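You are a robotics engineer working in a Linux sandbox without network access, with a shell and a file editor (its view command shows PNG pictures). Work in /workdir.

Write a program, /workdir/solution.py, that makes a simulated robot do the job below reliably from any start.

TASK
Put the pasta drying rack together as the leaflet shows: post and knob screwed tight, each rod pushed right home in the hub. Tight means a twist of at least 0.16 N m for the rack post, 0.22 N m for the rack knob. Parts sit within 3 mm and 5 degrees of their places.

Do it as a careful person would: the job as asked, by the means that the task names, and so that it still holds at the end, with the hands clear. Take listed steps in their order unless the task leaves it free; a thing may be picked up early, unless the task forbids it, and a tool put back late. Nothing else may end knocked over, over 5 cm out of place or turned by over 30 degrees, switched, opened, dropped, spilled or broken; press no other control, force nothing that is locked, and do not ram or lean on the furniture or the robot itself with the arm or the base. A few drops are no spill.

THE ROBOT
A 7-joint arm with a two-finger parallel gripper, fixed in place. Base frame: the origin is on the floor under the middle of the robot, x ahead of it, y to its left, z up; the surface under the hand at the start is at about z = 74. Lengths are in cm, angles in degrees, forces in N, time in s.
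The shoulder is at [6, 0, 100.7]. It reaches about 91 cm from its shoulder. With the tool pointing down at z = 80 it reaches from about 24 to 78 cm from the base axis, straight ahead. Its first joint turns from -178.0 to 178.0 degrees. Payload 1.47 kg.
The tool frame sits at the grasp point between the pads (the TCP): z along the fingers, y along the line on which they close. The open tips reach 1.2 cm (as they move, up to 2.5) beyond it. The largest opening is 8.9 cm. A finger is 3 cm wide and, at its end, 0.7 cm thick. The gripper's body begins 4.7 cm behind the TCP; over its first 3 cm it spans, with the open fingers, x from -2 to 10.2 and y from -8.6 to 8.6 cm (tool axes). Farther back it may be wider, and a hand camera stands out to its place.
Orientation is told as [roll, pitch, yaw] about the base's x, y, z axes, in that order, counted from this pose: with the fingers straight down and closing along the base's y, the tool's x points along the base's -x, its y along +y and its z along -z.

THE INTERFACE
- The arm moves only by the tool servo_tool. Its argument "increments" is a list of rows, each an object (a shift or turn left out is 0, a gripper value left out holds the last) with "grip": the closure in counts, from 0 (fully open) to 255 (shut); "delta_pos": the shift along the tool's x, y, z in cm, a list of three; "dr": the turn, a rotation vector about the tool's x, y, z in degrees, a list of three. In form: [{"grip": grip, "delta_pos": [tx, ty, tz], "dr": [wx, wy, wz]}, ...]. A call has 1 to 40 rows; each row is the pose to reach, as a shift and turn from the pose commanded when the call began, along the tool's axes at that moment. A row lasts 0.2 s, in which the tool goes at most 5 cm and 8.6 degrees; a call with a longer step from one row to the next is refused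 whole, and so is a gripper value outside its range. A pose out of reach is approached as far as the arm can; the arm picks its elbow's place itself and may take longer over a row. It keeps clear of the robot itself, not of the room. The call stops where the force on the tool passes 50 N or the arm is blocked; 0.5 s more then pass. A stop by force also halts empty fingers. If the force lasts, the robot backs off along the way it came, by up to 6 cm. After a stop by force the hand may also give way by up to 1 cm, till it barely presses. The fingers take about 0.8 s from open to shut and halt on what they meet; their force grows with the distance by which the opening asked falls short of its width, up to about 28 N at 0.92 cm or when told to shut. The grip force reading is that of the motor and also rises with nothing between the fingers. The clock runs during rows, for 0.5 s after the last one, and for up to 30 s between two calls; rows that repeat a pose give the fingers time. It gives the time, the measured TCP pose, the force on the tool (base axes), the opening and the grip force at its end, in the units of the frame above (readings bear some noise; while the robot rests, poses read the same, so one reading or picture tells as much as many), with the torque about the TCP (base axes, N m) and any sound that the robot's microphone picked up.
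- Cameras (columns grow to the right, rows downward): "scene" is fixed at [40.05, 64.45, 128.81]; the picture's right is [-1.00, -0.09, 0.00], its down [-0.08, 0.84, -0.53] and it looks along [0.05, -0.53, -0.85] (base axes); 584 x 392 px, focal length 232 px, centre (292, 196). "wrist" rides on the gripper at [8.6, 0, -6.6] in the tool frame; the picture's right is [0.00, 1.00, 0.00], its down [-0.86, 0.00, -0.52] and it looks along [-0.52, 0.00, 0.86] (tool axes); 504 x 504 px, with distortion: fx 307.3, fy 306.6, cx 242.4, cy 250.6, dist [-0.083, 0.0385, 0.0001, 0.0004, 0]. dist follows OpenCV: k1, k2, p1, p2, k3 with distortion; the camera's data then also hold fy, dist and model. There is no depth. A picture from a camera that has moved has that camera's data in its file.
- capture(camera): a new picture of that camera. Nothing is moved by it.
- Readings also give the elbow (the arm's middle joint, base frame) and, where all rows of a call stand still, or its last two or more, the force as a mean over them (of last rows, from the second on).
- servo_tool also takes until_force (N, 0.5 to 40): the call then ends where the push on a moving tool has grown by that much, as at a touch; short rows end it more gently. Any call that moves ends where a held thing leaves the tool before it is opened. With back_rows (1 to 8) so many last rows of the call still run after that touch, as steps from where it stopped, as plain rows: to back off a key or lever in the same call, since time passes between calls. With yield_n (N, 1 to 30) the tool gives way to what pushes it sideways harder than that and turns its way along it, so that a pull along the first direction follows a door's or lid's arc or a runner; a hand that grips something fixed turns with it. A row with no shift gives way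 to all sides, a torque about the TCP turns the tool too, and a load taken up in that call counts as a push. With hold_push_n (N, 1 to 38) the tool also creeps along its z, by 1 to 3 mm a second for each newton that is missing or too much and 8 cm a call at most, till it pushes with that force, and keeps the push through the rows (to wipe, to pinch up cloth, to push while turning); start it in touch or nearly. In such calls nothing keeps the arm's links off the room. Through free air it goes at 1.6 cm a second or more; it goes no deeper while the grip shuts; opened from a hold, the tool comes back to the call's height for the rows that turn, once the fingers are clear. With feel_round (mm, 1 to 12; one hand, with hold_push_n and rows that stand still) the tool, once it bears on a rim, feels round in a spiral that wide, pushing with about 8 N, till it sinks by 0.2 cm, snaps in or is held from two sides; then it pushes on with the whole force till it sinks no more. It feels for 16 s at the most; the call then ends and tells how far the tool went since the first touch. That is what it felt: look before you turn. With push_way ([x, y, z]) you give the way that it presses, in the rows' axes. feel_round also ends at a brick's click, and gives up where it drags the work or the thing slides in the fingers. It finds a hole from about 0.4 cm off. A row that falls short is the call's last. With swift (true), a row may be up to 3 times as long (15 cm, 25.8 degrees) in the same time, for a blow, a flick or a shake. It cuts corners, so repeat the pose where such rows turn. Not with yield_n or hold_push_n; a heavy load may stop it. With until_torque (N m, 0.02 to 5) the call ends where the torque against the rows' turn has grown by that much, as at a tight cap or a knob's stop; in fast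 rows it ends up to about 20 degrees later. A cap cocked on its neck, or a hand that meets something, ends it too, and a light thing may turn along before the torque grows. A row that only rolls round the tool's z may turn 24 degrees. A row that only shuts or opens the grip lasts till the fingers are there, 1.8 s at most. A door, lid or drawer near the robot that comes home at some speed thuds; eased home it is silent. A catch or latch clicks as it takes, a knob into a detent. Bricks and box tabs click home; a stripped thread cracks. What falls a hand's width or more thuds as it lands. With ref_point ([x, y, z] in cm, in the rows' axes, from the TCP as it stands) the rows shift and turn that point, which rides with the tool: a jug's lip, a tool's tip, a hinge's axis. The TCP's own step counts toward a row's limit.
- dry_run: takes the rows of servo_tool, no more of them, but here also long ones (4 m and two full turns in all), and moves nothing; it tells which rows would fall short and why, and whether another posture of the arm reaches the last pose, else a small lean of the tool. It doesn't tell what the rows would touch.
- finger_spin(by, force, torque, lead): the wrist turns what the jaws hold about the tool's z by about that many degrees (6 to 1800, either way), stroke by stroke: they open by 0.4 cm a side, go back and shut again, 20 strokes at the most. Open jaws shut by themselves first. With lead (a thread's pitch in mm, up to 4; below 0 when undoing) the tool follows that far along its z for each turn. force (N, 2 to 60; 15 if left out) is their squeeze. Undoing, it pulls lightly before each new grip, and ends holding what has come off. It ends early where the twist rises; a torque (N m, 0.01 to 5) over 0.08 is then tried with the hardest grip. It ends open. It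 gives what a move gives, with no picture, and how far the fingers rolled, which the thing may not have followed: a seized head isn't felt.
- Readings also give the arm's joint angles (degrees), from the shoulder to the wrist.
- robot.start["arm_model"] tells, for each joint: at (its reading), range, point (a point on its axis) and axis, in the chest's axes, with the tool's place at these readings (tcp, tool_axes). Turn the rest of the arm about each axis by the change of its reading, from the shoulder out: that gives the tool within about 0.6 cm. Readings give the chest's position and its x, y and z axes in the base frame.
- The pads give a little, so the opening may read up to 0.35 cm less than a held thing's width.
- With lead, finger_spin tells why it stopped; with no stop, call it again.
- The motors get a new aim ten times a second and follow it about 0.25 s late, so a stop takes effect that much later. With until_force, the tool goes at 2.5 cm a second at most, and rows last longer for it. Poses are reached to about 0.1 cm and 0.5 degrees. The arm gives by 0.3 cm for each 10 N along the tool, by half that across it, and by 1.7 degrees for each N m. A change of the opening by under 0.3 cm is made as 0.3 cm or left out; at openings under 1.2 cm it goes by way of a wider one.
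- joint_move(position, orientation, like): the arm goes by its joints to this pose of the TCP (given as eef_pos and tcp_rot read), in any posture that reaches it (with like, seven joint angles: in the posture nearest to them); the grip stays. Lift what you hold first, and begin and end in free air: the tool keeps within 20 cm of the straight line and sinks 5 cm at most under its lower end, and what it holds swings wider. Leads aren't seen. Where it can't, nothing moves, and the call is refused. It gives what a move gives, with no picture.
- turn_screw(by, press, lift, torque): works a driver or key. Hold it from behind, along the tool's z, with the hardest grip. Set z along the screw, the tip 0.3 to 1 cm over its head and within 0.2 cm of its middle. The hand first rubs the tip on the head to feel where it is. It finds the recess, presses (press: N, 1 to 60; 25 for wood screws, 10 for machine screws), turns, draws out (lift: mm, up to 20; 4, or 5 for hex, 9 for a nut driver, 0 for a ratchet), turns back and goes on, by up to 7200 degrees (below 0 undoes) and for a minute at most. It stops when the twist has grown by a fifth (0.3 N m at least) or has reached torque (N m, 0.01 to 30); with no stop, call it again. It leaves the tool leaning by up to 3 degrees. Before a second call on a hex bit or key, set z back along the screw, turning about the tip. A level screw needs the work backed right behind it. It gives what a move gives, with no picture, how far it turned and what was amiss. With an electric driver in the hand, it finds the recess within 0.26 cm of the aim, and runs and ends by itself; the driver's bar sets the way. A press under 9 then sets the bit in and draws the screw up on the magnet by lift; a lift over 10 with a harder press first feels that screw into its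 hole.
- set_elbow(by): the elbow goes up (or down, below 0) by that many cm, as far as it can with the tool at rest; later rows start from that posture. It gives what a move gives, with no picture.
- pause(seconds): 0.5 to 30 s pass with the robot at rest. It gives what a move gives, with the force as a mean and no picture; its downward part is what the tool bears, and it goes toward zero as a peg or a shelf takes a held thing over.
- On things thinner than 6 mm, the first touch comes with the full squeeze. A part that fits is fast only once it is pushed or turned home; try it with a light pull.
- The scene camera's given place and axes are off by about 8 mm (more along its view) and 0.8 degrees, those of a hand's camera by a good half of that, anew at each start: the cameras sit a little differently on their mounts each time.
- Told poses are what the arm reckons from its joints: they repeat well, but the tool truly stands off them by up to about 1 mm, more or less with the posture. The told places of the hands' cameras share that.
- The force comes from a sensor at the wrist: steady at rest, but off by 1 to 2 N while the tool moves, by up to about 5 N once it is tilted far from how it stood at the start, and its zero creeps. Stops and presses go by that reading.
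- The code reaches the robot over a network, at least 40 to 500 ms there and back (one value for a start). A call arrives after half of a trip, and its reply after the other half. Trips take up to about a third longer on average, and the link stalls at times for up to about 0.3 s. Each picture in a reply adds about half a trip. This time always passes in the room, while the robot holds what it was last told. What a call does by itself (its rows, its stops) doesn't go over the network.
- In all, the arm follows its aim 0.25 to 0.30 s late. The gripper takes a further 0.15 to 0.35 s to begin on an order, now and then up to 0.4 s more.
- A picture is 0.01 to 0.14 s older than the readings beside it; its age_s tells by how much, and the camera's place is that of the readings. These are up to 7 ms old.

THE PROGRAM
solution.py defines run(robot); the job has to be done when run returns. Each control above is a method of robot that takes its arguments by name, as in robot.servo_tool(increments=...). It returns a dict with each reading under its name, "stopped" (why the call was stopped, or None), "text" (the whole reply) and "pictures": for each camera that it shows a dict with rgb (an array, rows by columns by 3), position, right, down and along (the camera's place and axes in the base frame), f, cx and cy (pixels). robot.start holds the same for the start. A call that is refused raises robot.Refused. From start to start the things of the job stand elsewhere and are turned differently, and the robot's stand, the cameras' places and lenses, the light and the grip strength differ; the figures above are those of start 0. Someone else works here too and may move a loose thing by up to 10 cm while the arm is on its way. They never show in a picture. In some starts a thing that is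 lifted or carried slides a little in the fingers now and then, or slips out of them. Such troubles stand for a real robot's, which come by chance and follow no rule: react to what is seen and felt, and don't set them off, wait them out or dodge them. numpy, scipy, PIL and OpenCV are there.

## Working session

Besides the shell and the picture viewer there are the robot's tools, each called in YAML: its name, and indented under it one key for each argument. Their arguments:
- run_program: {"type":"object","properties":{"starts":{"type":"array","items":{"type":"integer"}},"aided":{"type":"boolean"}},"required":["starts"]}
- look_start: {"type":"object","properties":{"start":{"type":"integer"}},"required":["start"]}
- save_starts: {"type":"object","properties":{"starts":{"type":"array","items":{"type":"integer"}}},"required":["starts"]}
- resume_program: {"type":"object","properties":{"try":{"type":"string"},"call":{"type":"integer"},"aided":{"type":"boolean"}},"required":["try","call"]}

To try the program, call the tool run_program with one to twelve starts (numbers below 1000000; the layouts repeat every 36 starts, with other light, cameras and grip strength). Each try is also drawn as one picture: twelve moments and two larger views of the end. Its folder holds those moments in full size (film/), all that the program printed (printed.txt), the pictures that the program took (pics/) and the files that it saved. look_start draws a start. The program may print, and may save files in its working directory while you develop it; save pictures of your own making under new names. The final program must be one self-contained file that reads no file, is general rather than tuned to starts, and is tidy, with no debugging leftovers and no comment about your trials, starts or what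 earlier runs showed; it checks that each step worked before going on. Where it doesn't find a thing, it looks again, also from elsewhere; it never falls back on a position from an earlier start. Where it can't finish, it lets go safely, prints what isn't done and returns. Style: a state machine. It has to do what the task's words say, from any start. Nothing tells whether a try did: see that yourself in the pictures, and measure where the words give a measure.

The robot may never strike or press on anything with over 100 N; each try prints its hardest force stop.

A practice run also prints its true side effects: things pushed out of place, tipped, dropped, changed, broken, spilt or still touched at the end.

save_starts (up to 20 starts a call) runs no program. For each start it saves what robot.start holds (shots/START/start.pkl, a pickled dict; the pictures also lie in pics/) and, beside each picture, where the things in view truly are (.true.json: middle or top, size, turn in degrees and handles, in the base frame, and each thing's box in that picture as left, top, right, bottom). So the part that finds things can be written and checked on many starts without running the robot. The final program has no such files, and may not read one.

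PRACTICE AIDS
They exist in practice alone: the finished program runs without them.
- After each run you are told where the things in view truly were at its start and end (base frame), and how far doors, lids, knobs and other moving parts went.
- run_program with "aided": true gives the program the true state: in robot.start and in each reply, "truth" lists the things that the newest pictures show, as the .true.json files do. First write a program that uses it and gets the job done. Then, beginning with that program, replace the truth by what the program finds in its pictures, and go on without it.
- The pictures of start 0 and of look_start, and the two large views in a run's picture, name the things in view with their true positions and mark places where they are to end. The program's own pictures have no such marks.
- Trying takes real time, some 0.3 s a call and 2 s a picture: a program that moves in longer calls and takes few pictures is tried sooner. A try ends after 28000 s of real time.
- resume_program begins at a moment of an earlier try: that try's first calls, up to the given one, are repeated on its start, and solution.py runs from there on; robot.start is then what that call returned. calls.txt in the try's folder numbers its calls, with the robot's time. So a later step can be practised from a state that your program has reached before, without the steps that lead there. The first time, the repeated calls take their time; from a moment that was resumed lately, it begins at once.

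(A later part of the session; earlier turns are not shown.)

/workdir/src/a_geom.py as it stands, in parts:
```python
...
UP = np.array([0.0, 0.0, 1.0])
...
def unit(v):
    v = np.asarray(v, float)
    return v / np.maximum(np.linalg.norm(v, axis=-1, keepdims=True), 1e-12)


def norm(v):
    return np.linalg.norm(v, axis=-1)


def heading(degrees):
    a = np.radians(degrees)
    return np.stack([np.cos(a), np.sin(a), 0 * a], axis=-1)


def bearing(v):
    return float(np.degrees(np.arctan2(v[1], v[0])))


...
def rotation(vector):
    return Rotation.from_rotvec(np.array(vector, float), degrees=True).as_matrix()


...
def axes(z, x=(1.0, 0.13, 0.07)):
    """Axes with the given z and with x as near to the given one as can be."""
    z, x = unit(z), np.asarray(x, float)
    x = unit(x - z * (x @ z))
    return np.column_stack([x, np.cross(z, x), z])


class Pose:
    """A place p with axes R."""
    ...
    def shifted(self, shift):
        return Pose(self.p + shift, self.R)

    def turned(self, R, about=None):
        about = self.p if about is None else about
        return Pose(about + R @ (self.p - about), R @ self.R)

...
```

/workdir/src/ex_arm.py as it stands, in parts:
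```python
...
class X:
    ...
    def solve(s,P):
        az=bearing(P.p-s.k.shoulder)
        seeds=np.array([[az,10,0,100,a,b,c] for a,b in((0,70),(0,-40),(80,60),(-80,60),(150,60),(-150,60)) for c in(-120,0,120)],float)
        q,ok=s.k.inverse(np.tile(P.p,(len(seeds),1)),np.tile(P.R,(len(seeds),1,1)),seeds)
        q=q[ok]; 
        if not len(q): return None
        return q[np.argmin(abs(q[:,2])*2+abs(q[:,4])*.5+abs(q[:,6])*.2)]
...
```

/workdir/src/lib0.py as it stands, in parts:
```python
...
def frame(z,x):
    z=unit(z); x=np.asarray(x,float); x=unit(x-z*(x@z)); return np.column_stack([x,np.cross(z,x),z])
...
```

View /workdir/tmp/a.png

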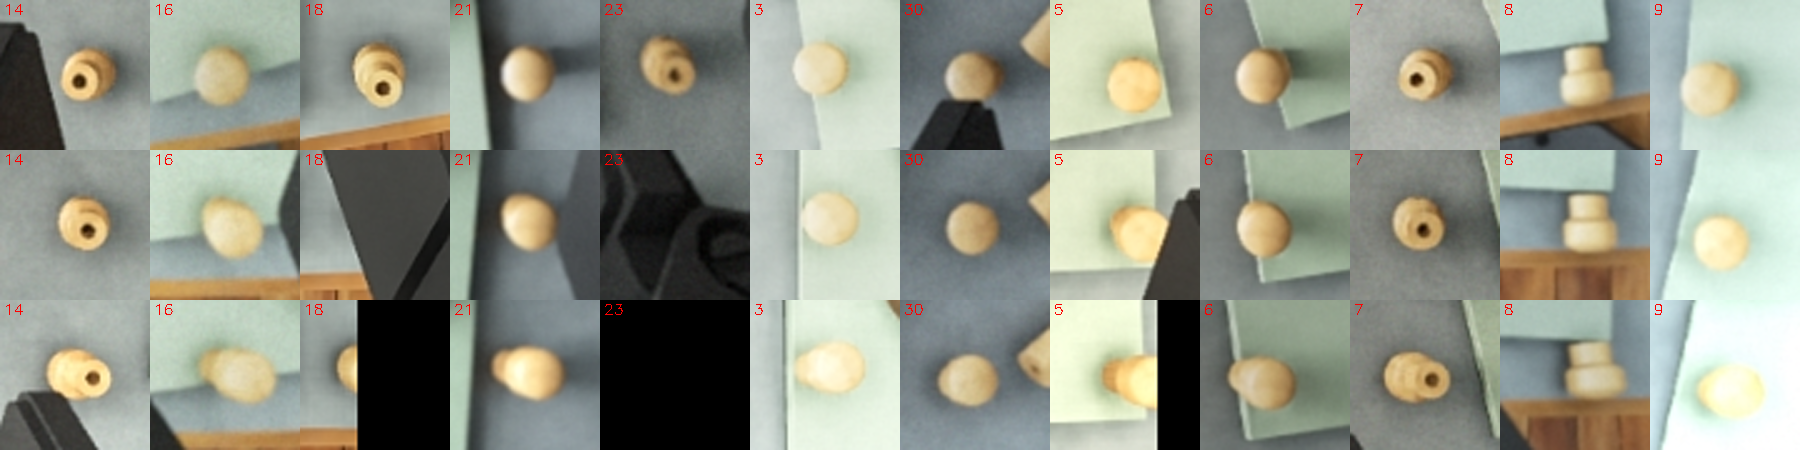

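```bash
cd /workdir && cat > src/b_things.py <<'E'


TABLE = 74.0
BOARD = TABLE + 0.9


@dataclass(eq=False)
class Shape:
    """A turned part: drums (low, high, radius, rounding) along its z, from its underside."""
    name: str
    drums: tuple
    wooden: bool = True

    def __post_init__(self):
        self.length = max(drum[1] for drum in self.drums)
        self.radius = max(drum[2] for drum in self.drums)


FOOT = Shape("foot", ((0, 3.5, 9.0, 0.3), (3.5, 5.0, 0.4, 0.05)), wooden=False)
POST = Shape("post", ((0, 18.0, 1.5, 0.15), (17, 22.25, 0.7, 0.1), (22, 23.6, 0.4, 0.05)))
HUB = Shape("hub", ((0, 2.55, 4.2, 0.2), (2, 4.4, 1.92, 0.2)))
KNOB = Shape("knob", ((0, 2, 1.2, 0.1), (1.25, 3.6, 1.7, 0.7)))
ROD = Shape("rod", ((0, 17.0, 0.5, 0.1),))
CUP = Shape("cup", ((0, 3.0, 2.5, 0.05),), wooden=False)
SHOULDER = Shape("shoulder", ((0, 40.0, 8.0, 4.0),), wooden=False)


class Thing:
    """A shape in a pose; support tells how much of its outline the pictures bore out."""

    def __init__(self, shape, pose, support=0.0):
        self.shape, self.pose, self.support = shape, pose, support
        self.middle = pose.p + pose.z * shape.length / 2
        self.bound = np.hypot(shape.length / 2, shape.radius)

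    @classmethod
    def around(cls, shape, middle, axis=UP):
        return cls(shape, Pose(middle - unit(axis) * shape.length / 2, axes(axis)))

    def carried(self, frame):
        return Thing(self.shape, frame @ self.pose, self.support)

    def distance(self, points):
        local = self.pose.local(points)
        r, h = np.hypot(local[..., 0], local[..., 1]), local[..., 2]
        nearest = np.inf
        for low, high, radius, rounding in self.shape.drums:
            a = r - radius + rounding
            b = np.abs(h - (low + high) / 2) - (high - low) / 2 + rounding
            gap = np.hypot(np.maximum(a, 0), np.maximum(b, 0)) + np.minimum(np.maximum(a, b), 0)
            nearest = np.minimum(nearest, gap - rounding)
        return nearest

    def lowest(self):
        slope = self.pose.z[2]
        return self.pose.p[2] + min(
            min((low + rounding) * slope, (high - rounding) * slope) - rounding
            - (radius - rounding) * np.sqrt(max(0, 1 - slope ** 2))
            for low, high, radius, rounding in self.shape.drums)

    def resting(self, level):
        return Thing(self.shape, self.pose.shifted(UP * (level - self.lowest())))

    def balls(self):
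        """Balls (x, y, z, radius) that fill the thing."""
        rows = []
        for low, high, radius, _ in self.shape.drums:
            r = min(radius, (high - low) / 2)
            ring = heading(np.arange(0, 360, 36)) * (radius - r) if radius > r else np.zeros((1, 3))
            for h in np.linspace(low + r, high - r, int((high - low) / max(r, 1.0))):
                rows += [[*point, r] for point in self.pose(ring + UP * h)]
        return np.array(rows)

    def outline(self, eye, spacing):
        """Points of the drums' outlines as seen from eye, their tangents and outward normals."""
        eye = self.pose.local(eye)
        away, toward = np.hypot(eye[0], eye[1]), bearing(eye)
        parts = []
        for low, high, radius, rounding in self.shape.drums:
            r, low, high = radius - rounding, low + rounding, high - rounding
            out = heading(np.linspace(0, 360, max(8, int(6.3 * radius / spacing)), endpoint=False))
            for h, side in ((low, -1), (high, 1)):
                rim = out[(out @ eye > r) != (side * (eye[2] - h) > 0)]
                parts.append((rim * r + UP * h, np.cross(UP, rim), rim + UP * side, rounding))
            if away > r:
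                h = np.arange(low + spacing / 2, high, spacing)[:, None]
                for side in heading(toward + np.degrees(np.arccos(r / away)) * np.array([1, -1])):
                    parts.append((side * r + UP * h, UP + 0 * h, side + 0 * h, rounding))
        points, tangents, outward = (np.vstack([part[k] for part in parts]) for k in range(3))
        normals = unit(np.cross(tangents, points - eye))
        normals *= np.sign((normals * outward).sum(1))[:, None]
        points += normals * np.concatenate([[part[3]] * len(part[0]) for part in parts])[:, None]
        return self.pose(points), tangents @ self.pose.R.T, normals @ self.pose.R.T


class Box:
    def __init__(self, frame, low, high):
        low, high = np.array(low, float), np.array(high, float)
        self.pose, self.half = frame @ Pose((low + high) / 2), np.abs(high - low) / 2
        self.middle, self.bound = self.pose.p, norm(self.half)

    def distance(self, points):
        d = np.abs(self.pose.local(points)) - self.half
        return norm(np.maximum(d, 0)) + np.minimum(d.max(-1), 0)


class Leaflet:
    """A card tent; its pose is the middle of its front foot, with x pointing behind it."""
    WIDTH, DEPTH, HEIGHT = 42.0, 19.3, 26.5

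    def __init__(self, pose):
        self.pose, self.middle, self.bound = pose, pose([self.DEPTH / 2, 0, 10]), 28.0

    def distance(self, points):
        x, y, z = np.moveaxis(self.pose.local(points), -1, 0)
        slope = unit([self.HEIGHT, self.DEPTH / 2])
        face = np.abs(x - self.DEPTH / 2) * slope[0] + (z - self.HEIGHT) * slope[1]
        return np.maximum.reduce([face, z - self.HEIGHT, np.abs(y) - self.WIDTH / 2])


def tip_depth(gap):
    """How far the finger tips stand beyond the TCP at an opening."""
    return np.sqrt(5.5 ** 2 - (gap / 2 - 0.895) ** 2) - 3.0


def finger_boxes(tool, gap):
    tip, y = tip_depth(gap), gap / 2
    boxes = [Box(tool, (-2, -7, -9), (2.2, 7, -4.2))]
    for side in (-1, 1):
        boxes += [Box(tool, (-1.5, side * y, tip), (1.5, side * (y + 0.7), tip - 1.9)),
                  Box(tool, (-1.5, side * y, tip - 1.9), (1.5, side * (y + 1.4), tip - 4.0)),
                  Box(tool, (-1.8, side * (y + 0.3), tip - 4.0), (1.8, side * (y + 2.2), tip - 7))]
    return boxes


def hand_balls(gap):
    """Balls (x, y, z, radius) that fill the hand, its camera and the wrist, in the tool frame."""
    tip, y = tip_depth(gap), gap / 2
    rows = [[9, 0, -7.3, 3], [5.5, 0, -10.5, 3], [0, 0, -10.5, 4.2], [0, 0, -14, 4.5],
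            [0, 0, -18, 5], [0, 0, -22, 5.5]]
    rows += [[0, across, -6.9, 2.4] for across in (-3.6, -1.2, 1.2, 3.6)]
    for side in (-1, 1):
        rows += [[x, side * (y + 0.35), tip - back, 0.35]
                 for x in (-1.2, -0.4, 0.4, 1.2) for back in (0.3, 1.2)]
        rows += [[x, side * (y + 0.7), tip - back, 0.7] for x in (-0.9, 0, 0.9) for back in (2.5, 3.6)]
        rows += [[x, side * (y + out), tip - back, 1.0]
                 for x in (-0.8, 0.8) for out, back in ((1.1, 4.6), (2.6, 6.1))]
    return np.array(rows)


def clearance(points, radii, bodies):
    """The least gap between balls (points [..., n, 3]) and the table or the bodies."""
    gap = (points[..., 2] - TABLE - radii).min(-1)
    flat = points.reshape(-1, 3)
    low, high = flat.min(0), flat.max(0)
    for body in bodies:
        if norm(body.middle - np.clip(body.middle, low, high)) < body.bound + 10:
            gap = np.minimum(gap, (body.distance(points) - radii).min(-1))
    return gap
E
cat > src/c_see.py <<'E'


MOUNT = Pose([8.62, 0, -6.55], axes([-0.517, 0, 0.856], [0, 1, 0]))


def ramp(values, low, high):
    return np.clip((values - low) / (high - low), 0, 1)


class Camera:
    """What holds for all pictures of the hand camera: its error on the mount and colour cast."""

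    def __init__(self):
        self.error = Pose()
        self.cast = np.zeros(3, np.float32)


class View:
    """A picture of the hand camera."""

    def __init__(self, camera, picture, tool, gap):
        self.camera, self.lens, self.gap = camera, picture, gap
        self.rgb = np.asarray(picture["rgb"], np.float32)
        facing = axes(picture["along"], picture["right"])
        self.tool = Pose(tool.p, facing @ MOUNT.R.T)
        self.fingers = finger_boxes(self.tool, gap)

    @property
    def pose(self):
        return self.tool @ MOUNT @ self.camera.error

    def project(self, points):
        local = self.pose.local(points)
        depth = np.maximum(local[..., 2], 0.1)
        x, y = np.clip(local[..., 0] / depth, -2, 2), np.clip(local[..., 1] / depth, -2, 2)
        k1, k2, p1, p2 = self.lens["dist"][:4]
        r = x * x + y * y
        radial = 1 + k1 * r + k2 * r * r
        u = x * radial + 2 * p1 * x * y + p2 * (r + 2 * x * x)
        v = y * radial + 2 * p2 * x * y + p1 * (r + 2 * y * y)
        return np.stack([self.lens["f"] * u + self.lens["cx"],
                         self.lens["fy"] * v + self.lens["cy"]], -1)

    def framed(self, pixels, border=4):
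        rows, columns = self.rgb.shape[:2]
        return ((pixels > border) & (pixels < np.array([columns, rows]) - 1 - border)).all(-1)

    def colours(self, pixels):
        return cv2.remap(self.rgb, pixels.astype(np.float32), None, cv2.INTER_LINEAR,
                         borderMode=cv2.BORDER_REPLICATE)

    def tints(self, rgb):
        """Warmth, greenness and lightness of colours, counted from those of the table."""
        r, g, b = np.moveaxis(np.log(rgb + 6) - self.camera.cast, -1, 0)
        return r - (g + b) / 2, g - (r + b) / 2, g

    def hidden(self, points, bodies, margin=0.1):
        """Which points have one of the bodies between them and the camera."""
        eye = self.pose.p
        span, rays = norm(points - eye), unit(points - eye)
        hidden = np.zeros(len(points), bool)
        for body in bodies:
            along = rays @ (body.middle - eye)
            near = np.flatnonzero(~hidden & (norm(eye + rays * along[:, None] - body.middle)
                                             < body.bound + margin))
            t = along[near, None] + np.linspace(-1, 1, 25) * body.bound
            t = np.clip(t, 0, span[near, None] - 2 * margin - 0.3)
            hidden[near] = (body.distance(eye + rays[near, None] * t[..., None]) < margin).any(1)
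        return hidden
E
sed -i '1i from dataclasses import dataclass\n' src/a_geom.py
cat > tmp/lib.py <<'E'
import pickle,glob,sys,os,time
_src=''.join(open(f).read() for f in sorted(glob.glob('/workdir/src/[a-h]_*.py')))
exec(compile(_src,'SRC','exec'))
open('/workdir/tmp/_src.py','w').write(_src)
np.set_printoptions(precision=2,suppress=True,linewidth=200)
def load(f,cam):
    D=pickle.load(open(f,'rb')); v=View(cam,D['pic'],Pose(D['p'],D['R']),D.get('gap',8.9)); v.truth=D.get('truth'); v.name=f; return v
def tile(ims,cols,out='/workdir/tmp/a.png'):
    ims=[np.clip(i,0,255).astype(np.uint8) for i in ims]; ims=[i if i.ndim==3 else cv2.cvtColor(i,cv2.COLOR_GRAY2BGR) for i in ims]
    h=max(i.shape[0] for i in ims); w=max(i.shape[1] for i in ims)
    ims=[cv2.copyMakeBorder(i,0,h-i.shape[0]+2,0,w-i.shape[1]+2,0) for i in ims]
    while len(ims)%cols: ims.append(ims[0]*0)
    cv2.imwrite(out,np.vstack([np.hstack(ims[i:i+cols]) for i in range(0,len(ims),cols)]))
E
cat > tmp/o1.py <<'E'
exec(open('/workdir/tmp/lib.py').read())
X,Y=np.meshgrid(np.arange(105,10,-.3),np.arange(80,-60,-.3),indexing='ij')
ims=[]
for s in (3,5,9,23):
    cam=Camera(); vs=[load(f'runs/014_start{s}/s{i}.pkl',cam) for i in range(4)]
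    P=np.stack([X,Y,X*0+74.5],-1); acc=0;W=0
    for v in vs:
        u=v.project(P); ok=v.framed(u)&((u[...,1]<300)|((abs(u[...,0]-242)<100)&(u[...,1]<430)))
        w=ok*(unit(v.pose.p-P)[...,2]**8); acc=acc+np.log(v.colours(u)+6)*w[...,None]; W=W+w
    L=acc/np.maximum(W,1e-9)[...,None]
    mid=(X>38)&(X<70)&(Y>-35)&(Y<55)&(W>0); cam.cast=np.median(L[mid],0)
    a,b,c=vs[0].tints(np.exp(L)-6)
    ims+=[(np.exp(L)-6)[:,:,::-1],128+a*600,128+b*1500,128+c*250]
tile(ims,4)
E
python3 tmp/o1.py
```

```text
(no output)
```

View /workdir/tmp/a.png

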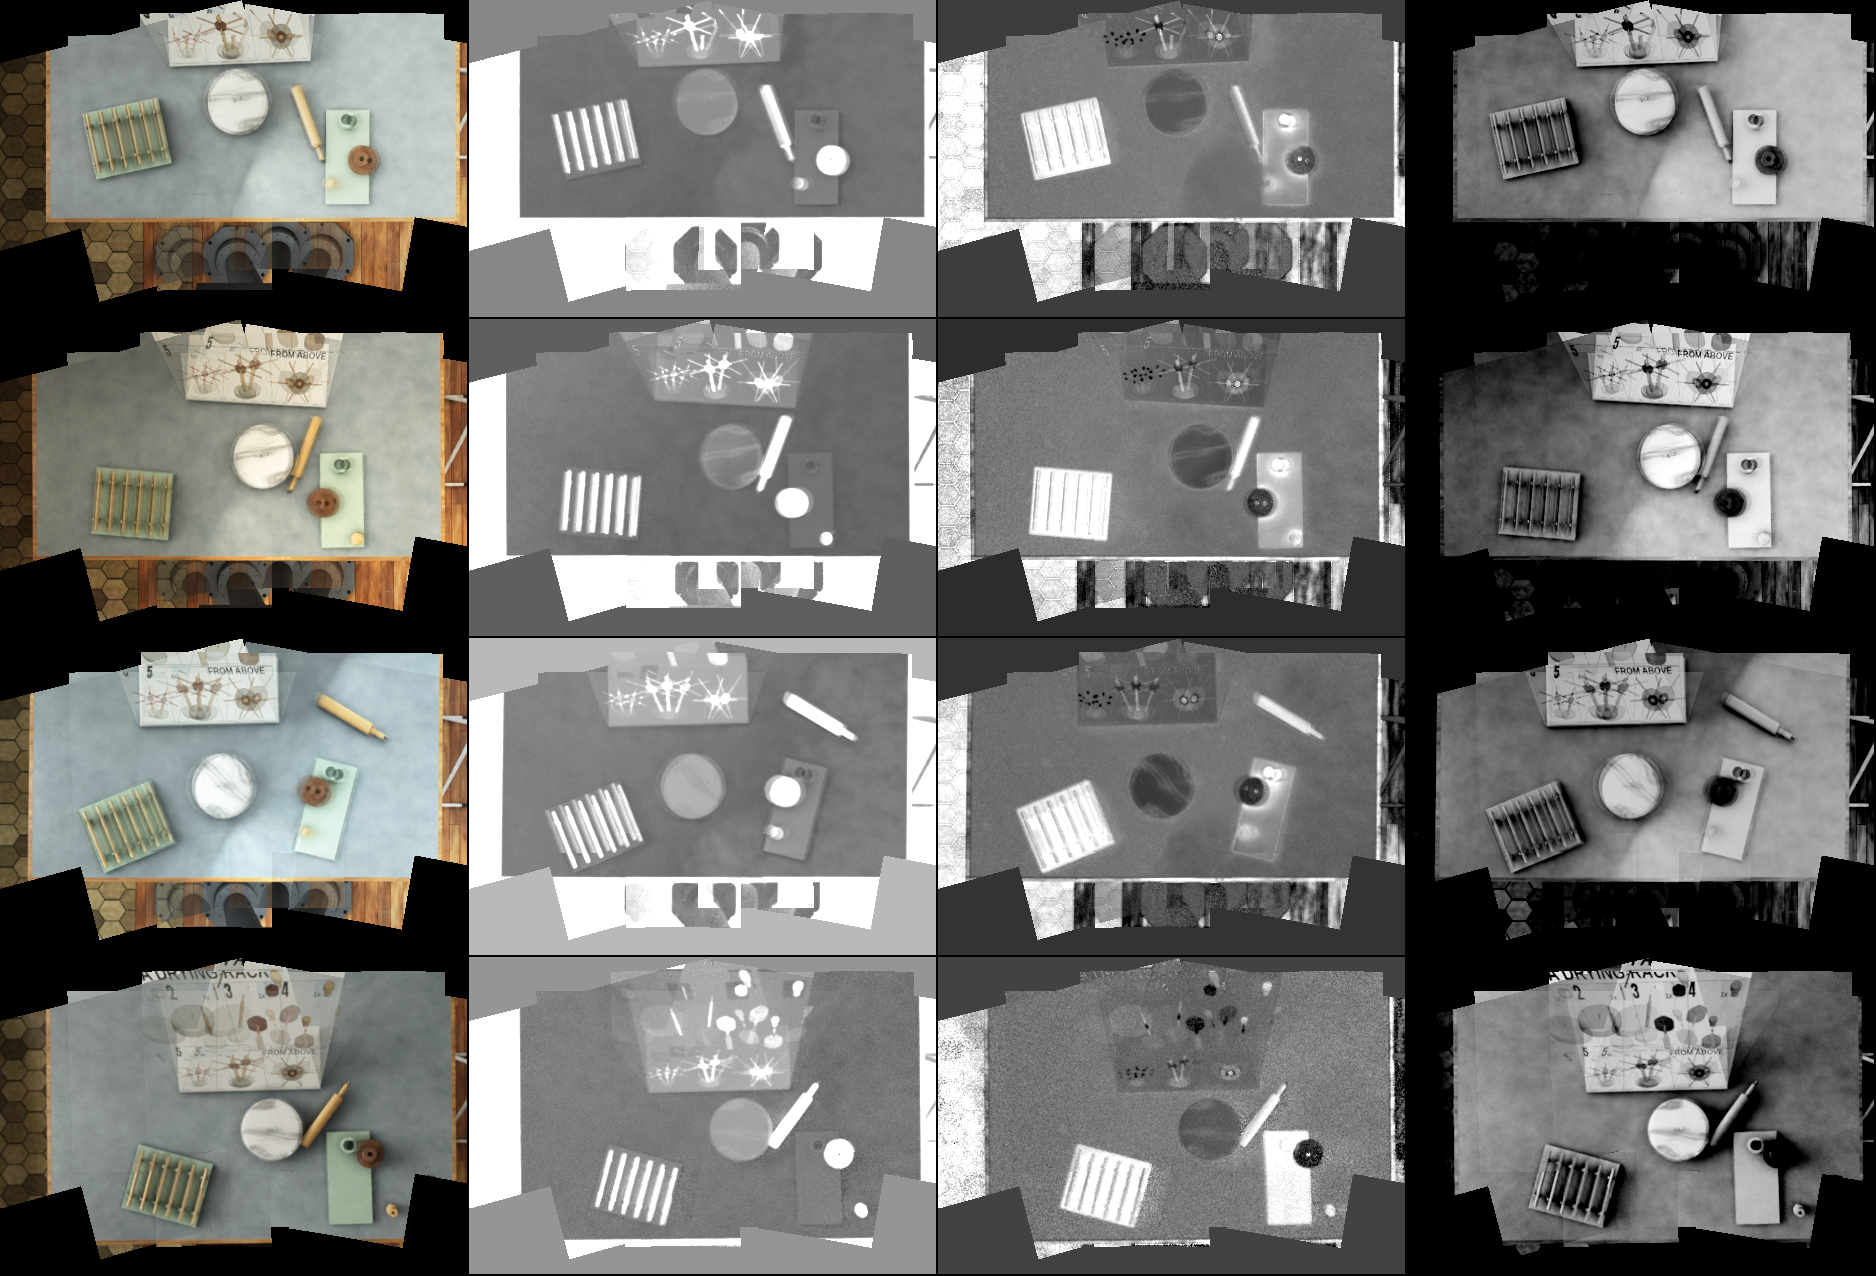

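```bash
cd /workdir && cat >> src/c_see.py <<'E'

    def edges(self, thing, reach, bodies):
        """For points of a thing's silhouette: the picture's edge within reach pixels of each."""
        eye = self.pose.p
        points, tangents, normals = thing.outline(eye, max(norm(thing.middle - eye), 10) / 70)
        outside = points + normals * norm(points - eye)[:, None] / 120
        pixels = self.project(points)
        keep = (self.framed(pixels) & ~self.hidden(outside, [*self.fingers, *bodies])
                & ~self.hidden(eye + (outside - eye) * 9, [thing], 0))
        if keep.sum() < 8:
            return None
        points, tangents, normals, pixels = (a[keep] for a in (points, tangents, normals, pixels))
        along = unit(self.project(points + 0.01 * tangents) - pixels)
        across = along[:, ::-1] * [1, -1]
        gain = ((self.project(points + 0.01 * normals) - pixels) * across).sum(1) / 0.01
        across *= np.sign(gain)[:, None]

        step = max(0.5, reach / 12)
        s = np.arange(-reach - 5 * step, reach + 5.5 * step, step)
        line = pixels[:, None] + s[:, None] * across[:, None]
        rgb = sum(self.colours(line + k * along[:, None]) for k in (-1.5, 0, 1.5)) / 3
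        slope = norm(gaussian_filter1d(rgb, 1.5, axis=1, order=1))
        before, at, after = slope[:, 4:-6], slope[:, 5:-5], slope[:, 6:-4]
        strength = at / (at + 4) * (at > 0.8) * (at >= before) * (at > after)
        if thing.shape.wooden:
            wood = ramp(self.tints(rgb)[0], 0.02, 0.25)
            strength *= ramp(wood[:, :-10], 0, 0.3) * (1 + 3 * ramp(wood[:, :-10] - wood[:, 10:], 0, 0.6))
        best = np.argmax(strength * np.exp(-0.5 * (s[5:-5] / reach) ** 2), axis=1)
        before, at, after, strength = (a[np.arange(len(best)), best] for a in (before, at, after, strength))
        peak = 0.5 * (before - after) / np.minimum(before - 2 * at + after, -1e-6)
        offset = s[5 + best] + step * np.clip(peak, -0.5, 0.5)
        return Edges(points, normals * np.abs(gain)[:, None], across, offset, ramp(strength, 0, 0.5))


@dataclass
class Edges:
    points: np.ndarray
    gain: np.ndarray
    across: np.ndarray
    offset: np.ndarray
    weight: np.ndarray

    def slopes(self, centre, frame):
        """How the offsets change with a shift (cm) and a turn (degrees) about centre."""
        turning = np.radians(np.cross(self.points - centre, self.gain))
        return np.hstack([self.gain @ frame, turning @ frame])


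def fit(thing, views, spread, frame=np.eye(3), reach=12.0, bodies=(), calibrate=False):
    """Move a thing till its silhouette lies on the edges in the views.

    spread says how far it may be off (shifts and turns along the axes of frame). With
    calibrate, the camera's error on its mount is found along with it.
    """
    spread = np.r_[spread, np.repeat([0.6, 1.0], 3) * (calibrate or 1e-4), 0.3, [0.7] * 2 * len(views)]
    moved = np.zeros(len(spread))
    for reach in np.maximum(3.0, reach * np.array([1, 1, 0.6, 0.35, 0.2, 0])[(0 if reach > 4 else 4):]):
        blocks, seen = [], []
        for k, view in enumerate(views):
            edges = view.edges(thing, reach, bodies)
            if edges is not None:
                block = np.zeros((len(edges.offset), len(spread)))
                block[:, :6] = edges.slopes(thing.middle, frame)
                block[:, 6:12] = -edges.slopes(view.pose.p, view.pose.R)
                block[:, 12] = 1
                block[:, 13 + 2 * k:15 + 2 * k] = edges.across
                blocks.append(block)
                seen.append(edges)
        if not seen:
            return Thing(thing.shape, thing.pose)
        J = np.vstack(blocks)
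        offset = np.concatenate([edges.offset for edges in seen])
        weight = np.concatenate([edges.weight for edges in seen])
        miss = offset
        for scale in np.geomspace(reach, max(0.5, reach / 8), 6):
            weighted = J.T * weight / (1 + (miss / scale) ** 2) / max(1.0, reach / 6) ** 2
            step = np.linalg.solve(weighted @ J + np.diag(spread ** -2), weighted @ offset - moved / spread ** 2)
            miss = offset - J @ step
        moved[:12] += step[:12]
        pose = thing.pose.turned(rotation(frame @ step[3:6]), thing.middle).shifted(frame @ step[:3])
        thing = Thing(thing.shape, pose, float(np.mean((weight > 0.3) & (np.abs(miss) < 1.0))))
        if calibrate:
            views[0].camera.error @= Pose(step[6:9], rotation(step[9:12]))
    return thing
E
cat > src/d_survey.py <<'E'


def rectangle(x0, x1, half_width):
    return np.array([[x0, -half_width], [x1, -half_width], [x1, half_width], [x0, half_width]])


def circle(radius):
    return heading(np.arange(0, 360, 10))[:, :2] * radius


class Overview:
    """The tints of the table as seen from straight above, put together from several views."""
    STEP = 0.3
    CORNER = np.array([8.0, -66.0])

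    def __init__(self, views, level, bodies=()):
        cells = np.stack(np.mgrid[:325, :490], -1) * self.STEP + self.CORNER
        self.points = np.dstack([cells, np.full(cells.shape[:2], level)])
        coarse = self.points[2::5, 2::5]
        total, weights = 0, 0
        for view in views:
            pixels = view.project(self.points)
            hidden = view.hidden(coarse.reshape(-1, 3), [*view.fingers, *bodies], 0.8)
            hidden = np.kron(hidden.reshape(coarse.shape[:2]), np.ones((5, 5), bool))
            weight = (view.framed(pixels) & ~hidden) * unit(view.pose.p - self.points)[..., 2] ** 24
            total = total + np.stack(view.tints(view.colours(pixels))) * weight
            weights = weights + weight
        self.seen = weights > 0
        self.warm, self.green, self.light = (self.blurred(t / np.maximum(weights, 1e-30), 0.25) for t in total)

    def blurred(self, image, size):
        return cv2.GaussianBlur(image.astype(np.float32), (0, 0), size / self.STEP)

    def room(self, mask):
        """For each cell of a mask, how far away its border is."""
        return cv2.distanceTransform(np.pad(mask, 1).astype(np.uint8), cv2.DIST_L2, 3)[1:-1, 1:-1] * self.STEP

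    def table_tints(self):
        """The commonest tints, which are those of the bare table."""
        tints = np.stack([self.warm, self.green, self.light], -1)[self.seen][::7]
        common = np.median(tints, axis=0)
        for limit in (0.1, 0.05, 0.03):
            common = np.median(tints[norm(tints[:, :2] - common[:2]) < limit], axis=0)
        return common

    def bare(self):
        """Where the table's top is seen with nothing on it."""
        plain = (self.blurred(self.warm - self.green, 0.4) < 0.06) & (np.abs(self.blurred(self.green, 0.6)) < 0.035)
        plain = self.room(self.seen & plain & (self.light > -0.9)) > 1.0
        _, labels, stats, _ = cv2.connectedComponentsWithStats(plain.astype(np.uint8))
        return labels == 1 + np.argmax(np.r_[stats[1:, cv2.CC_STAT_AREA], 0])

    def table(self):
        inside = np.zeros(self.seen.shape, np.uint8)
        cells = cv2.findNonZero(self.bare().astype(np.uint8))
        if cells is not None:
            cv2.fillConvexPoly(inside, cv2.convexHull(cells), 1)
        return inside > 0

    def rims(self, image, contrast, where):
        """A map whose sum over a shape tells how much of its rim lies on a drop in the image."""
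        slope = np.stack(np.gradient(self.blurred(image, 0.2)))
        slope *= (where & (self.room(self.seen) > 1)) / np.maximum(np.hypot(*slope), contrast * self.STEP)
        return -(np.gradient(slope[0], axis=0) + np.gradient(slope[1], axis=1)).astype(np.float32)

    def match(self, rims, outline, angles=(0,)):
        """The pose in which an outline fits best, and the share of it that is borne out."""
        size = int(norm(outline).max() / self.STEP) + 2
        length = norm(outline - np.roll(outline, 1, axis=0)).sum() / self.STEP
        best = (None, -np.inf)
        for angle in angles:
            R = rotation(UP * angle)
            corners = (outline @ R[:2, :2].T / self.STEP + size)[:, ::-1]
            shape = np.zeros((2 * size + 1, 2 * size + 1), np.uint8)
            cv2.fillPoly(shape, [np.round(corners * 16).astype(np.int32)], 1, shift=4)
            score = cv2.filter2D(rims, -1, shape.astype(np.float32) / length, borderType=cv2.BORDER_CONSTANT)
            cell = np.unravel_index(np.argmax(score), score.shape)
            if score[cell] > best[1]:
                best = (Pose(self.points[cell], R), float(score[cell]))
        return best
E
cat > tmp/o2.py <<'E'
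exec(open('/workdir/tmp/lib.py').read())
ims=[]
for s in (3,5,6,7,8,9,14,16,18,21,23,30):
    t0=time.time()
    cam=Camera(); vs=[load(f'runs/014_start{s}/s{i}.pkl',cam) for i in range(4)]
    w,g,l=Overview(vs,TABLE).table_tints()
    # r-(g+b)/2=w ; g-(r+b)/2=g
    cam.cast+=l+np.array([(w-g)*2/3,0,-(w+2*g)*2/3])
    o=Overview(vs,TABLE+.4); tb=o.table(); t1=time.time()
    im=np.dstack([128+o.light*150,128+o.green*900,128+o.warm*400]); im[~tb]*=.5; im[o.bare()]*=[1,.8,.8]; im=np.clip(im,0,255).astype(np.uint8).copy()
    def draw(res,poly,c=(255,255,255)):
        P=res[0](np.c_[poly,poly[:,0]*0]); cv2.polylines(im,[np.round((P[:,:2]-o.CORNER)/o.STEP)[:,::-1].astype(np.int32)],True,c); return round(res[1],2)
    pale=np.minimum(o.warm,.1)-1.5*o.green+.3*o.light; S={}
    poly=rectangle(0,3,21); L=o.match(o.rims(pale,.05,tb),poly,range(-40,41,2)); S['leaf']=draw(L,poly)
    lf=Leaflet(Pose([*L[0].p[:2],TABLE],L[0].R))
    o=Overview(vs,77.4,[lf]); pale=np.minimum(o.warm,.1)-1.5*o.green+.3*o.light
    F=o.match(o.rims(pale,.05,tb),circle(9)); S['foot']=draw(F,circle(9))
    o=Overview(vs,74.8,[lf]); r=o.rims(o.green+.2*o.light,.03,tb)
    for n,poly in (('hb',rectangle(-14,14,6.5)),('rb',rectangle(-10,10,11.5))): S[n]=draw(o.match(r,poly,range(0,180,3)),poly)
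    o=Overview(vs,76.6,[lf]); wood=ramp(o.warm,.03,.25)
    H=o.match(o.rims(ramp(o.warm,.15,.35)*ramp(-o.green,-.05,0),.4,tb),circle(4.2)); S['hub']=draw(H,circle(4.2))
    free=tb&(norm(o.points-H[0].p)>5)
    poly=np.array([[-11.8,-1.5],[6.2,-1.5],[6.2,-.7],[10.5,-.7],[10.5,.7],[6.2,.7],[6.2,1.5],[-11.8,1.5]])
    P=o.match(o.rims(wood,.3,free),poly,range(0,360,4)); S['post']=draw(P,poly)
    free&=Thing.around(POST,P[0].p,P[0].x).distance(o.points)>.8
    S['rods']=[]
    for k in range(7):
        poly=rectangle(-8.5,8.5,.5); P=o.match(o.rims(wood,.3,free),poly,range(0,180,3)); S['rods'].append(round(P[1],2))
        if k<6: draw(P,poly); free&=Thing.around(ROD,P[0].p,P[0].x).distance(o.points)>1.2
    for k in range(2):
        P=o.match(o.rims(wood,.3,free),circle(1.7)); S['knob%d'%k]=draw(P,circle(1.7),(255,255,255) if k==0 else (0,0,0)); free&=norm(o.points-P[0].p)>3
    print(s,S,'%.1f %.1f'%(t1-t0,time.time()-t1),'leaf gap %.1f'%-lf.pose.local(F[0].p)[0])
    ims.append(im[::-1,::-1][:,20:-20])
tile(ims,4)
E
python3 tmp/o2.py
```

```text
3 {'leaf': 0.55, 'foot': 1.01, 'hb': 0.87, 'rb': 1.01, 'hub': 1.01, 'post': 0.94, 'rods': [1.01, 1.01, 1.0, 1.0, 1.0, 1.0, 0.48], 'knob0': 1.08, 'knob1': 0.36} 0.4 6.0 leaf gap 13.2
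5 {'leaf': 0.58, 'foot': 1.01, 'hb': 0.84, 'rb': 0.98, 'hub': 1.01, 'post': 0.96, 'rods': [1.0, 1.0, 1.0, 1.0, 0.99, 0.99, 0.47], 'knob0': 1.09, 'knob1': 0.5} 0.3 5.9 leaf gap 16.7
6 {'leaf': 0.56, 'foot': 1.01, 'hb': 0.88, 'rb': 0.97, 'hub': 0.99, 'post': 0.94, 'rods': [0.99, 0.99, 0.99, 0.99, 0.98, 0.98, 0.48], 'knob0': 1.09, 'knob1': 0.37} 0.3 6.0 leaf gap 28.8
7 {'leaf': 0.58, 'foot': 1.01, 'hb': 0.86, 'rb': 0.99, 'hub': 0.99, 'post': 0.95, 'rods': [1.0, 1.0, 1.0, 1.0, 1.0, 1.0, 0.48], 'knob0': 1.08, 'knob1': 0.54} 0.3 6.1 leaf gap 19.4
8 {'leaf': 0.58, 'foot': 1.01, 'hb': 0.98, 'rb': 1.01, 'hub': 1.0, 'post': 0.91, 'rods': [1.02, 1.02, 1.02, 1.01, 1.01, 1.01, 0.48], 'knob0': 0.73, 'knob1': 0.36} 0.4 5.9 leaf gap 22.5
9 {'leaf': 0.59, 'foot': 1.01, 'hb': 0.81, 'rb': 1.0, 'hub': 0.97, 'post': 0.96, 'rods': [1.02, 1.02, 1.02, 1.02, 1.01, 1.01, 0.48], 'knob0': 1.09, 'knob1': 0.41} 0.4 5.9 leaf gap 19.9
14 {'leaf': 0.59, 'foot': 1.01, 'hb': 0.79, 'rb': 0.89, 'hub': 0.99, 'post': 0.85, 'rods': [0.99, 0.96, 0.92, 0.92, 0.92, 0.89, 0.47], 'knob0': 1.09, 'knob1': 0.42} 0.3 6.0 leaf gap 19.5
16 {'leaf': 0.59, 'foot': 1.01, 'hb': 0.78, 'rb': 1.0, 'hub': 1.03, 'post': 0.95, 'rods': [1.02, 1.02, 1.02, 1.01, 1.01, 1.01, 0.46], 'knob0': 1.08, 'knob1': 0.39} 0.4 6.0 leaf gap 14.6
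18 {'leaf': 0.49, 'foot': 1.01, 'hb': 0.84, 'rb': 1.0, 'hub': 1.02, 'post': 0.97, 'rods': [1.01, 1.01, 1.0, 1.0, 0.99, 0.99, 0.48], 'knob0': 1.07, 'knob1': 1.03} 0.4 6.3 leaf gap 18.0
21 {'leaf': 0.62, 'foot': 1.01, 'hb': 0.73, 'rb': 0.91, 'hub': 1.01, 'post': 0.49, 'rods': [1.0, 1.0, 1.0, 0.99, 0.94, 0.55, 0.52], 'knob0': 0.96, 'knob1': 0.93} 0.4 6.5 leaf gap -2.9
23 {'leaf': 0.55, 'foot': 1.01, 'hb': 0.89, 'rb': 1.0, 'hub': 0.95, 'post': 0.77, 'rods': [1.01, 1.01, 1.0, 0.99, 0.99, 0.96, 0.48], 'knob0': 1.06, 'knob1': 0.39} 0.4 6.4 leaf gap 11.9
30 {'leaf': 0.58, 'foot': 1.0, 'hb': 0.69, 'rb': 0.86, 'hub': 0.94, 'post': 0.97, 'rods': [1.01, 1.01, 1.01, 1.0, 1.0, 0.9, 0.47], 'knob0': 1.1, 'knob1': 0.39} 0.4 6.2 leaf gap 14.1
```

View /workdir/tmp/a.png

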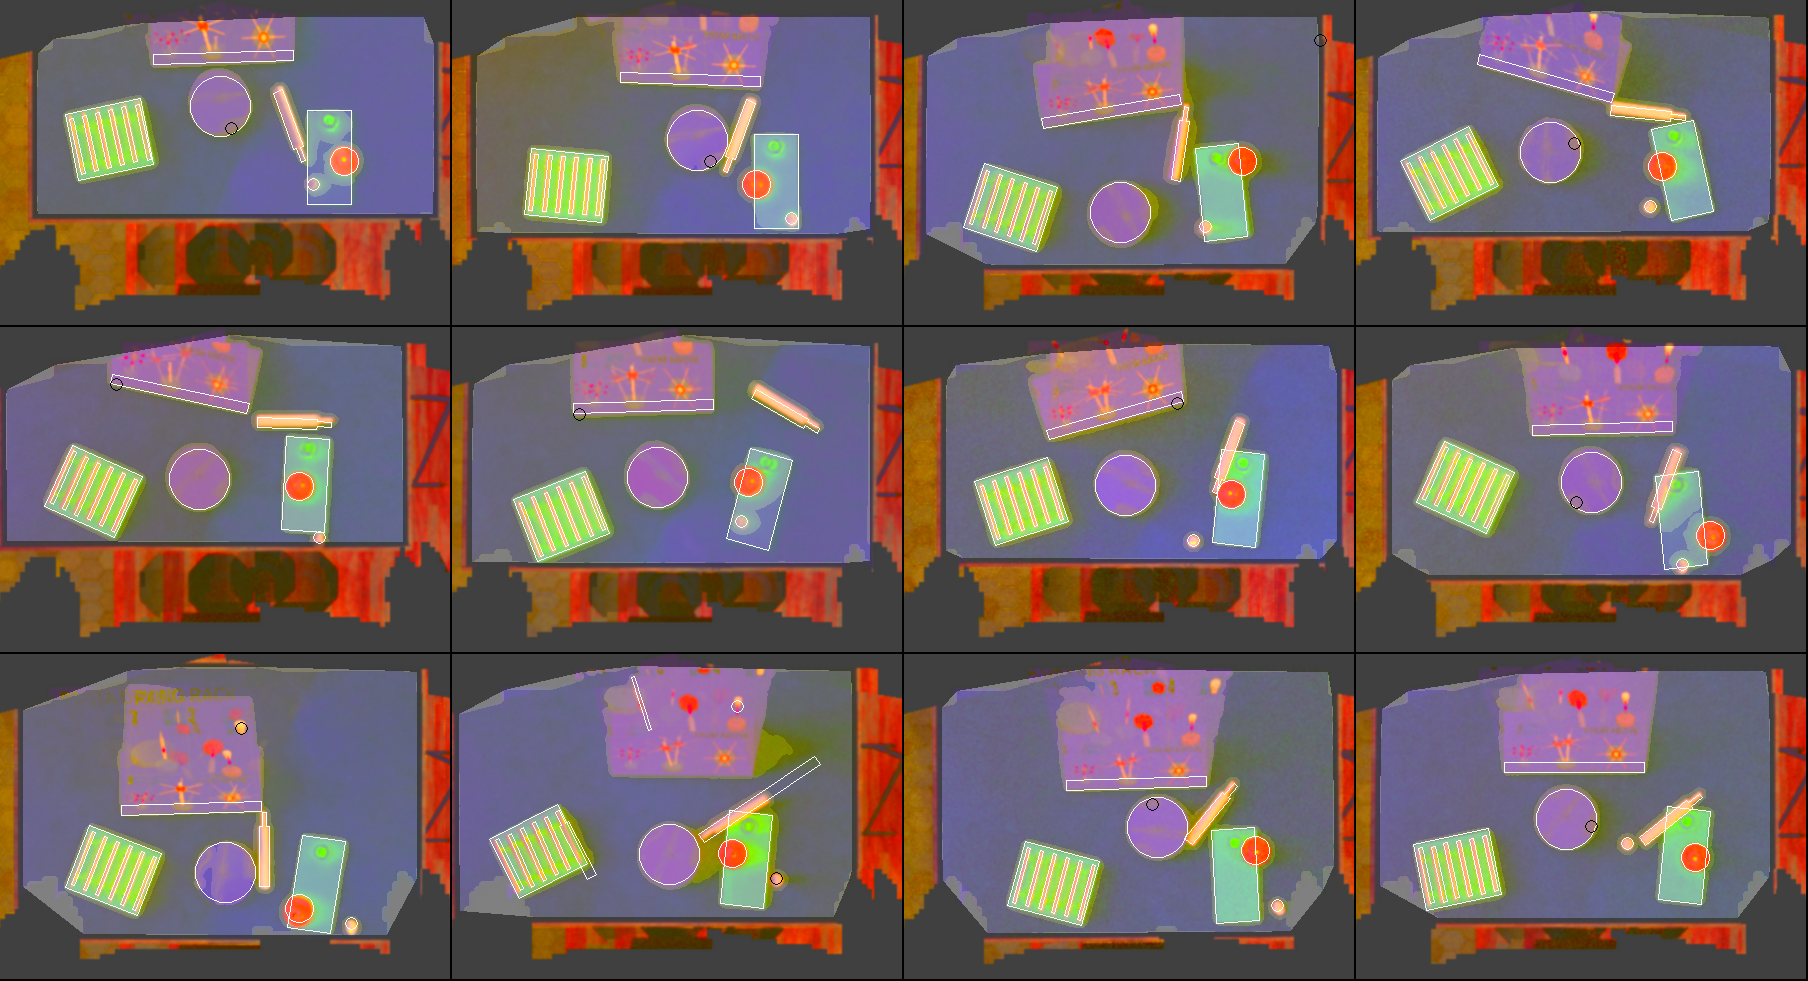

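```bash
cd /workdir
cat > tmp/o3.py <<'E'
exec(open('/workdir/tmp/lib.py').read())
ims=[]
for s in (18,21,23,6):
    cam=Camera(); vs=[load(f'runs/014_start{s}/s{i}.pkl',cam) for i in range(4)]
    w,g,l=Overview(vs,TABLE).table_tints()
    cam.cast+=l+np.array([(w-g)*2/3,0,-(w+2*g)*2/3])
    o=Overview(vs,TABLE+.4); tb=o.table()
    pale=np.minimum(o.warm,.1)-1.5*o.green+.3*o.light
    L=o.match(o.rims(pale,.05,tb),rectangle(0,8,21),range(-40,41,2)); lf=Pose([*L[0].p[:2],TABLE],L[0].R)
    o=Overview(vs,74.8); B=o.match(o.rims(o.green+.2*o.light,.03,tb),rectangle(-14,14,6.5),range(-90,90,2))[0]
    cup=Thing(CUP,Pose([*B([10,0,0])[:2],BOARD])); c2=fit(cup,vs,[.5,.5,.03,.1,.1,.1],reach=5)
    print(s,L[1],lf.p,bearing(lf.x),'cup',B.local(c2.pose.p),c2.support,[ (t['centre'],t['size'],t['yaw']) for v in vs for t in v.truth if 'leaf' in t['name']][:1])
    for v in vs[:2]:
        im=v.rgb[:,:,::-1].astype(np.uint8).copy()
        for a,b in (([0,-21,0],[0,21,0]),([0,-21,0],[9.65,-21,26.5]),([0,21,0],[9.65,21,26.5]),([9.65,-21,26.5],[9.65,21,26.5]),([9.65,-21,26.5],[19.3,-21,0])):
            cv2.polylines(im,[np.round(v.project(lf(np.linspace(a,b,20)))).astype(np.int32)],False,(0,0,255))
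        for u in v.project(c2.outline(v.pose.p,.5)[0]): cv2.circle(im,np.round(u).astype(int),0,(0,0,255))
        ims.append(im[:380])
tile(ims,4)
E
python3 tmp/o3.py; grep -h -i -A12 leaf shots/18/pics/000_scene.true.json shots/23/pics/000_scene.true.json | tr -d ' \n' | cut -c1-600
```

```text
18 0.6958649158477783 [58.1 17.4 74. ] 2.0 cup [10.13 -0.03  0.09] 0.875 [([67.2, 17.6, 87.3], [42.0, 19.3, 26.5], -88.0)]
21 0.5768470764160156 [68.9  5.7 74. ] 0.0 cup [9.91 0.07 0.09] 0.7407407407407407 []
23 0.5663963556289673 [65.   5.1 74. ] 2.0 cup [9.87 0.   0.1 ] 0.5375 [([74.5, 4.6, 87.3], [42.0, 19.3, 26.5], -89.0)]
6 0.5650877952575684 [70.1 12.  74. ] 8.0 cup [ 9.83 -0.46  0.09] 0.725 []
{"time_s":0.0,"things":[{"name":"marblefoot","centre":[39.7,7.3,76.5],"size":[18.0,18.0,5.0],"yaw":78.0,"tilt":0,"foot_top_z":[74.0,79.0],"box":[358,209,412,256]},{"name":"rackhub","centre":[28.8,-14.9,77.1],"size":[8.4,8.4,4.4],"yaw":-115.0,"tilt":0,"foot_top_z":[74.9,79.3],"box":[443,234,474,259]},{"name":"dryingrod","centre":[43.7,50.0,76.6],"size":[1.0,1.0,17.0],"yaw":68.0,"tilt":90,"foot_top_z":[76.0,77.2],"box":[258,221,273,265]},{"name":"dryingrod","centre":[42.2,46.3,76.6],"size":[1.0,1.0,17.0],"yaw":68.0,"tilt":90,"foot_top_z":[76.0,77.2],"box":[271,222,284,268]},{"name":"dryingrod","
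```

View /workdir/tmp/a.png

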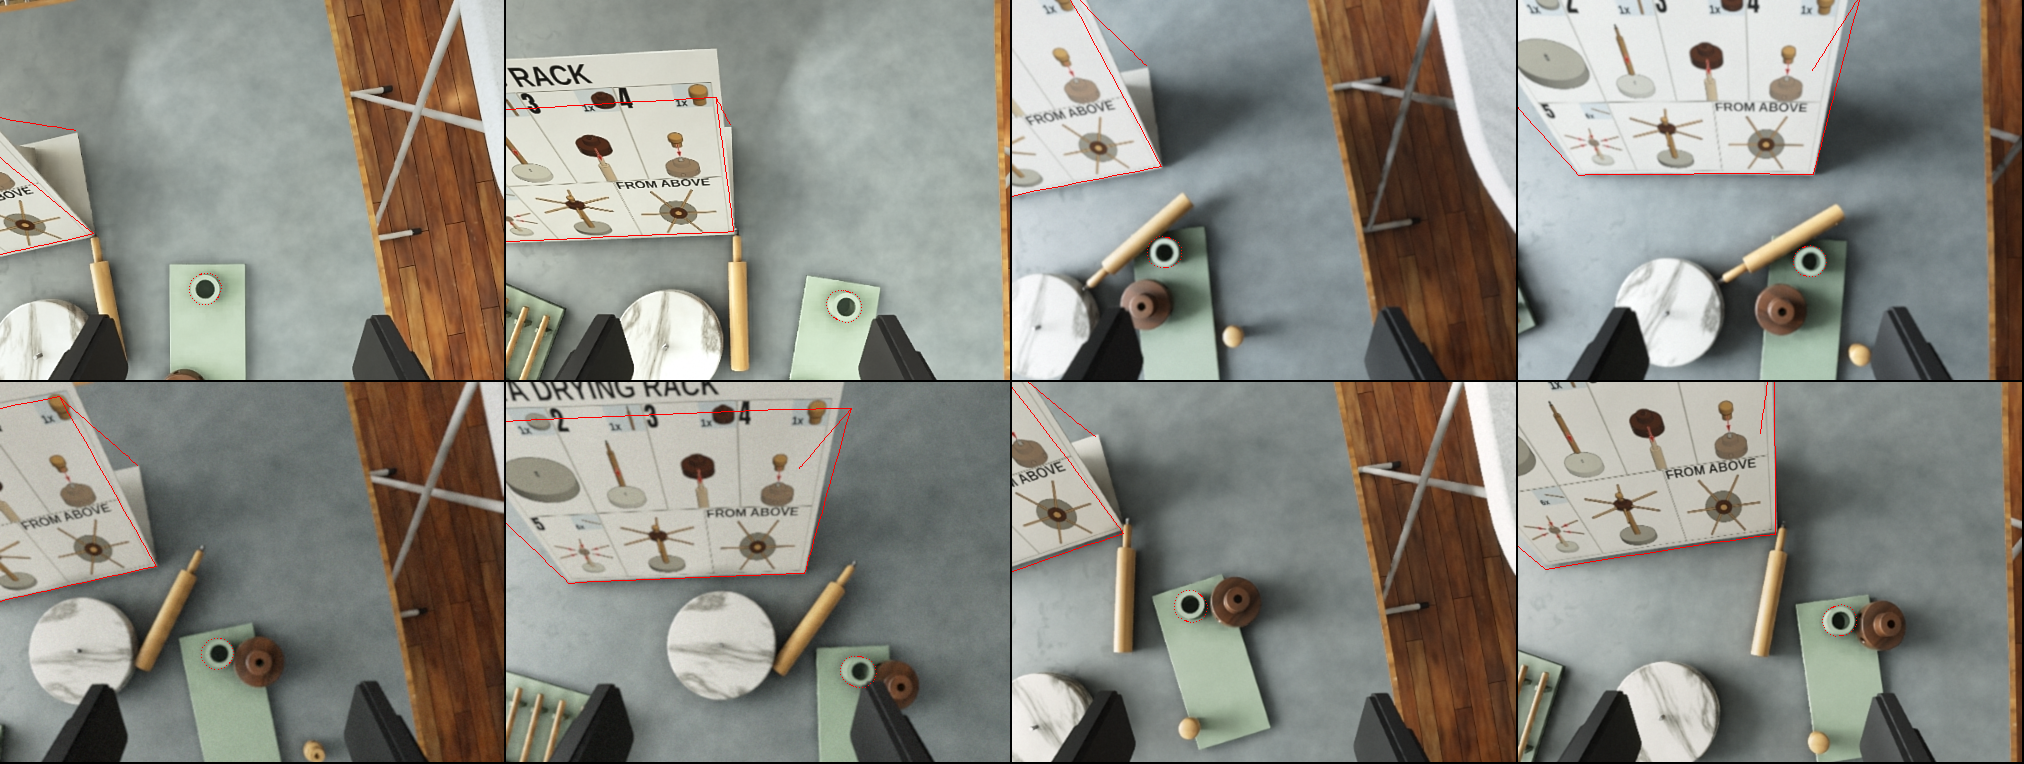

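```bash
cd /workdir && cat > tmp/o4.py <<'E'
exec(open('/workdir/tmp/lib.py').read())
from scipy.optimize import least_squares
cam=Camera(); v=load('runs/014_start18/s1.pkl',cam)
lf=Pose([58.1,17.4,74],rotation(UP*2))
for px,z in (((211,49),100.5),((229,233),74),((225,127),74)):
    r=least_squares(lambda x:v.project(np.array([*x,z]))-px,[70,0]); print(lf.local([*r.x,z]))
E
python3 tmp/o4.py; python3 - <<'E'
import cv2,numpy as np
ims=[cv2.resize(cv2.imread(f'/workdir/shots/{s}/pics/000_scene.png'),None,fx=1.2,fy=1.2) for s in (18,23,6)]
cv2.imwrite('/workdir/tmp/a.png',np.hstack(ims))
E
```

```text
[ 14.32 -21.24  26.5 ]
[ -0.32 -21.26   0.  ]
[ 18.69 -21.24   0.  ]
```

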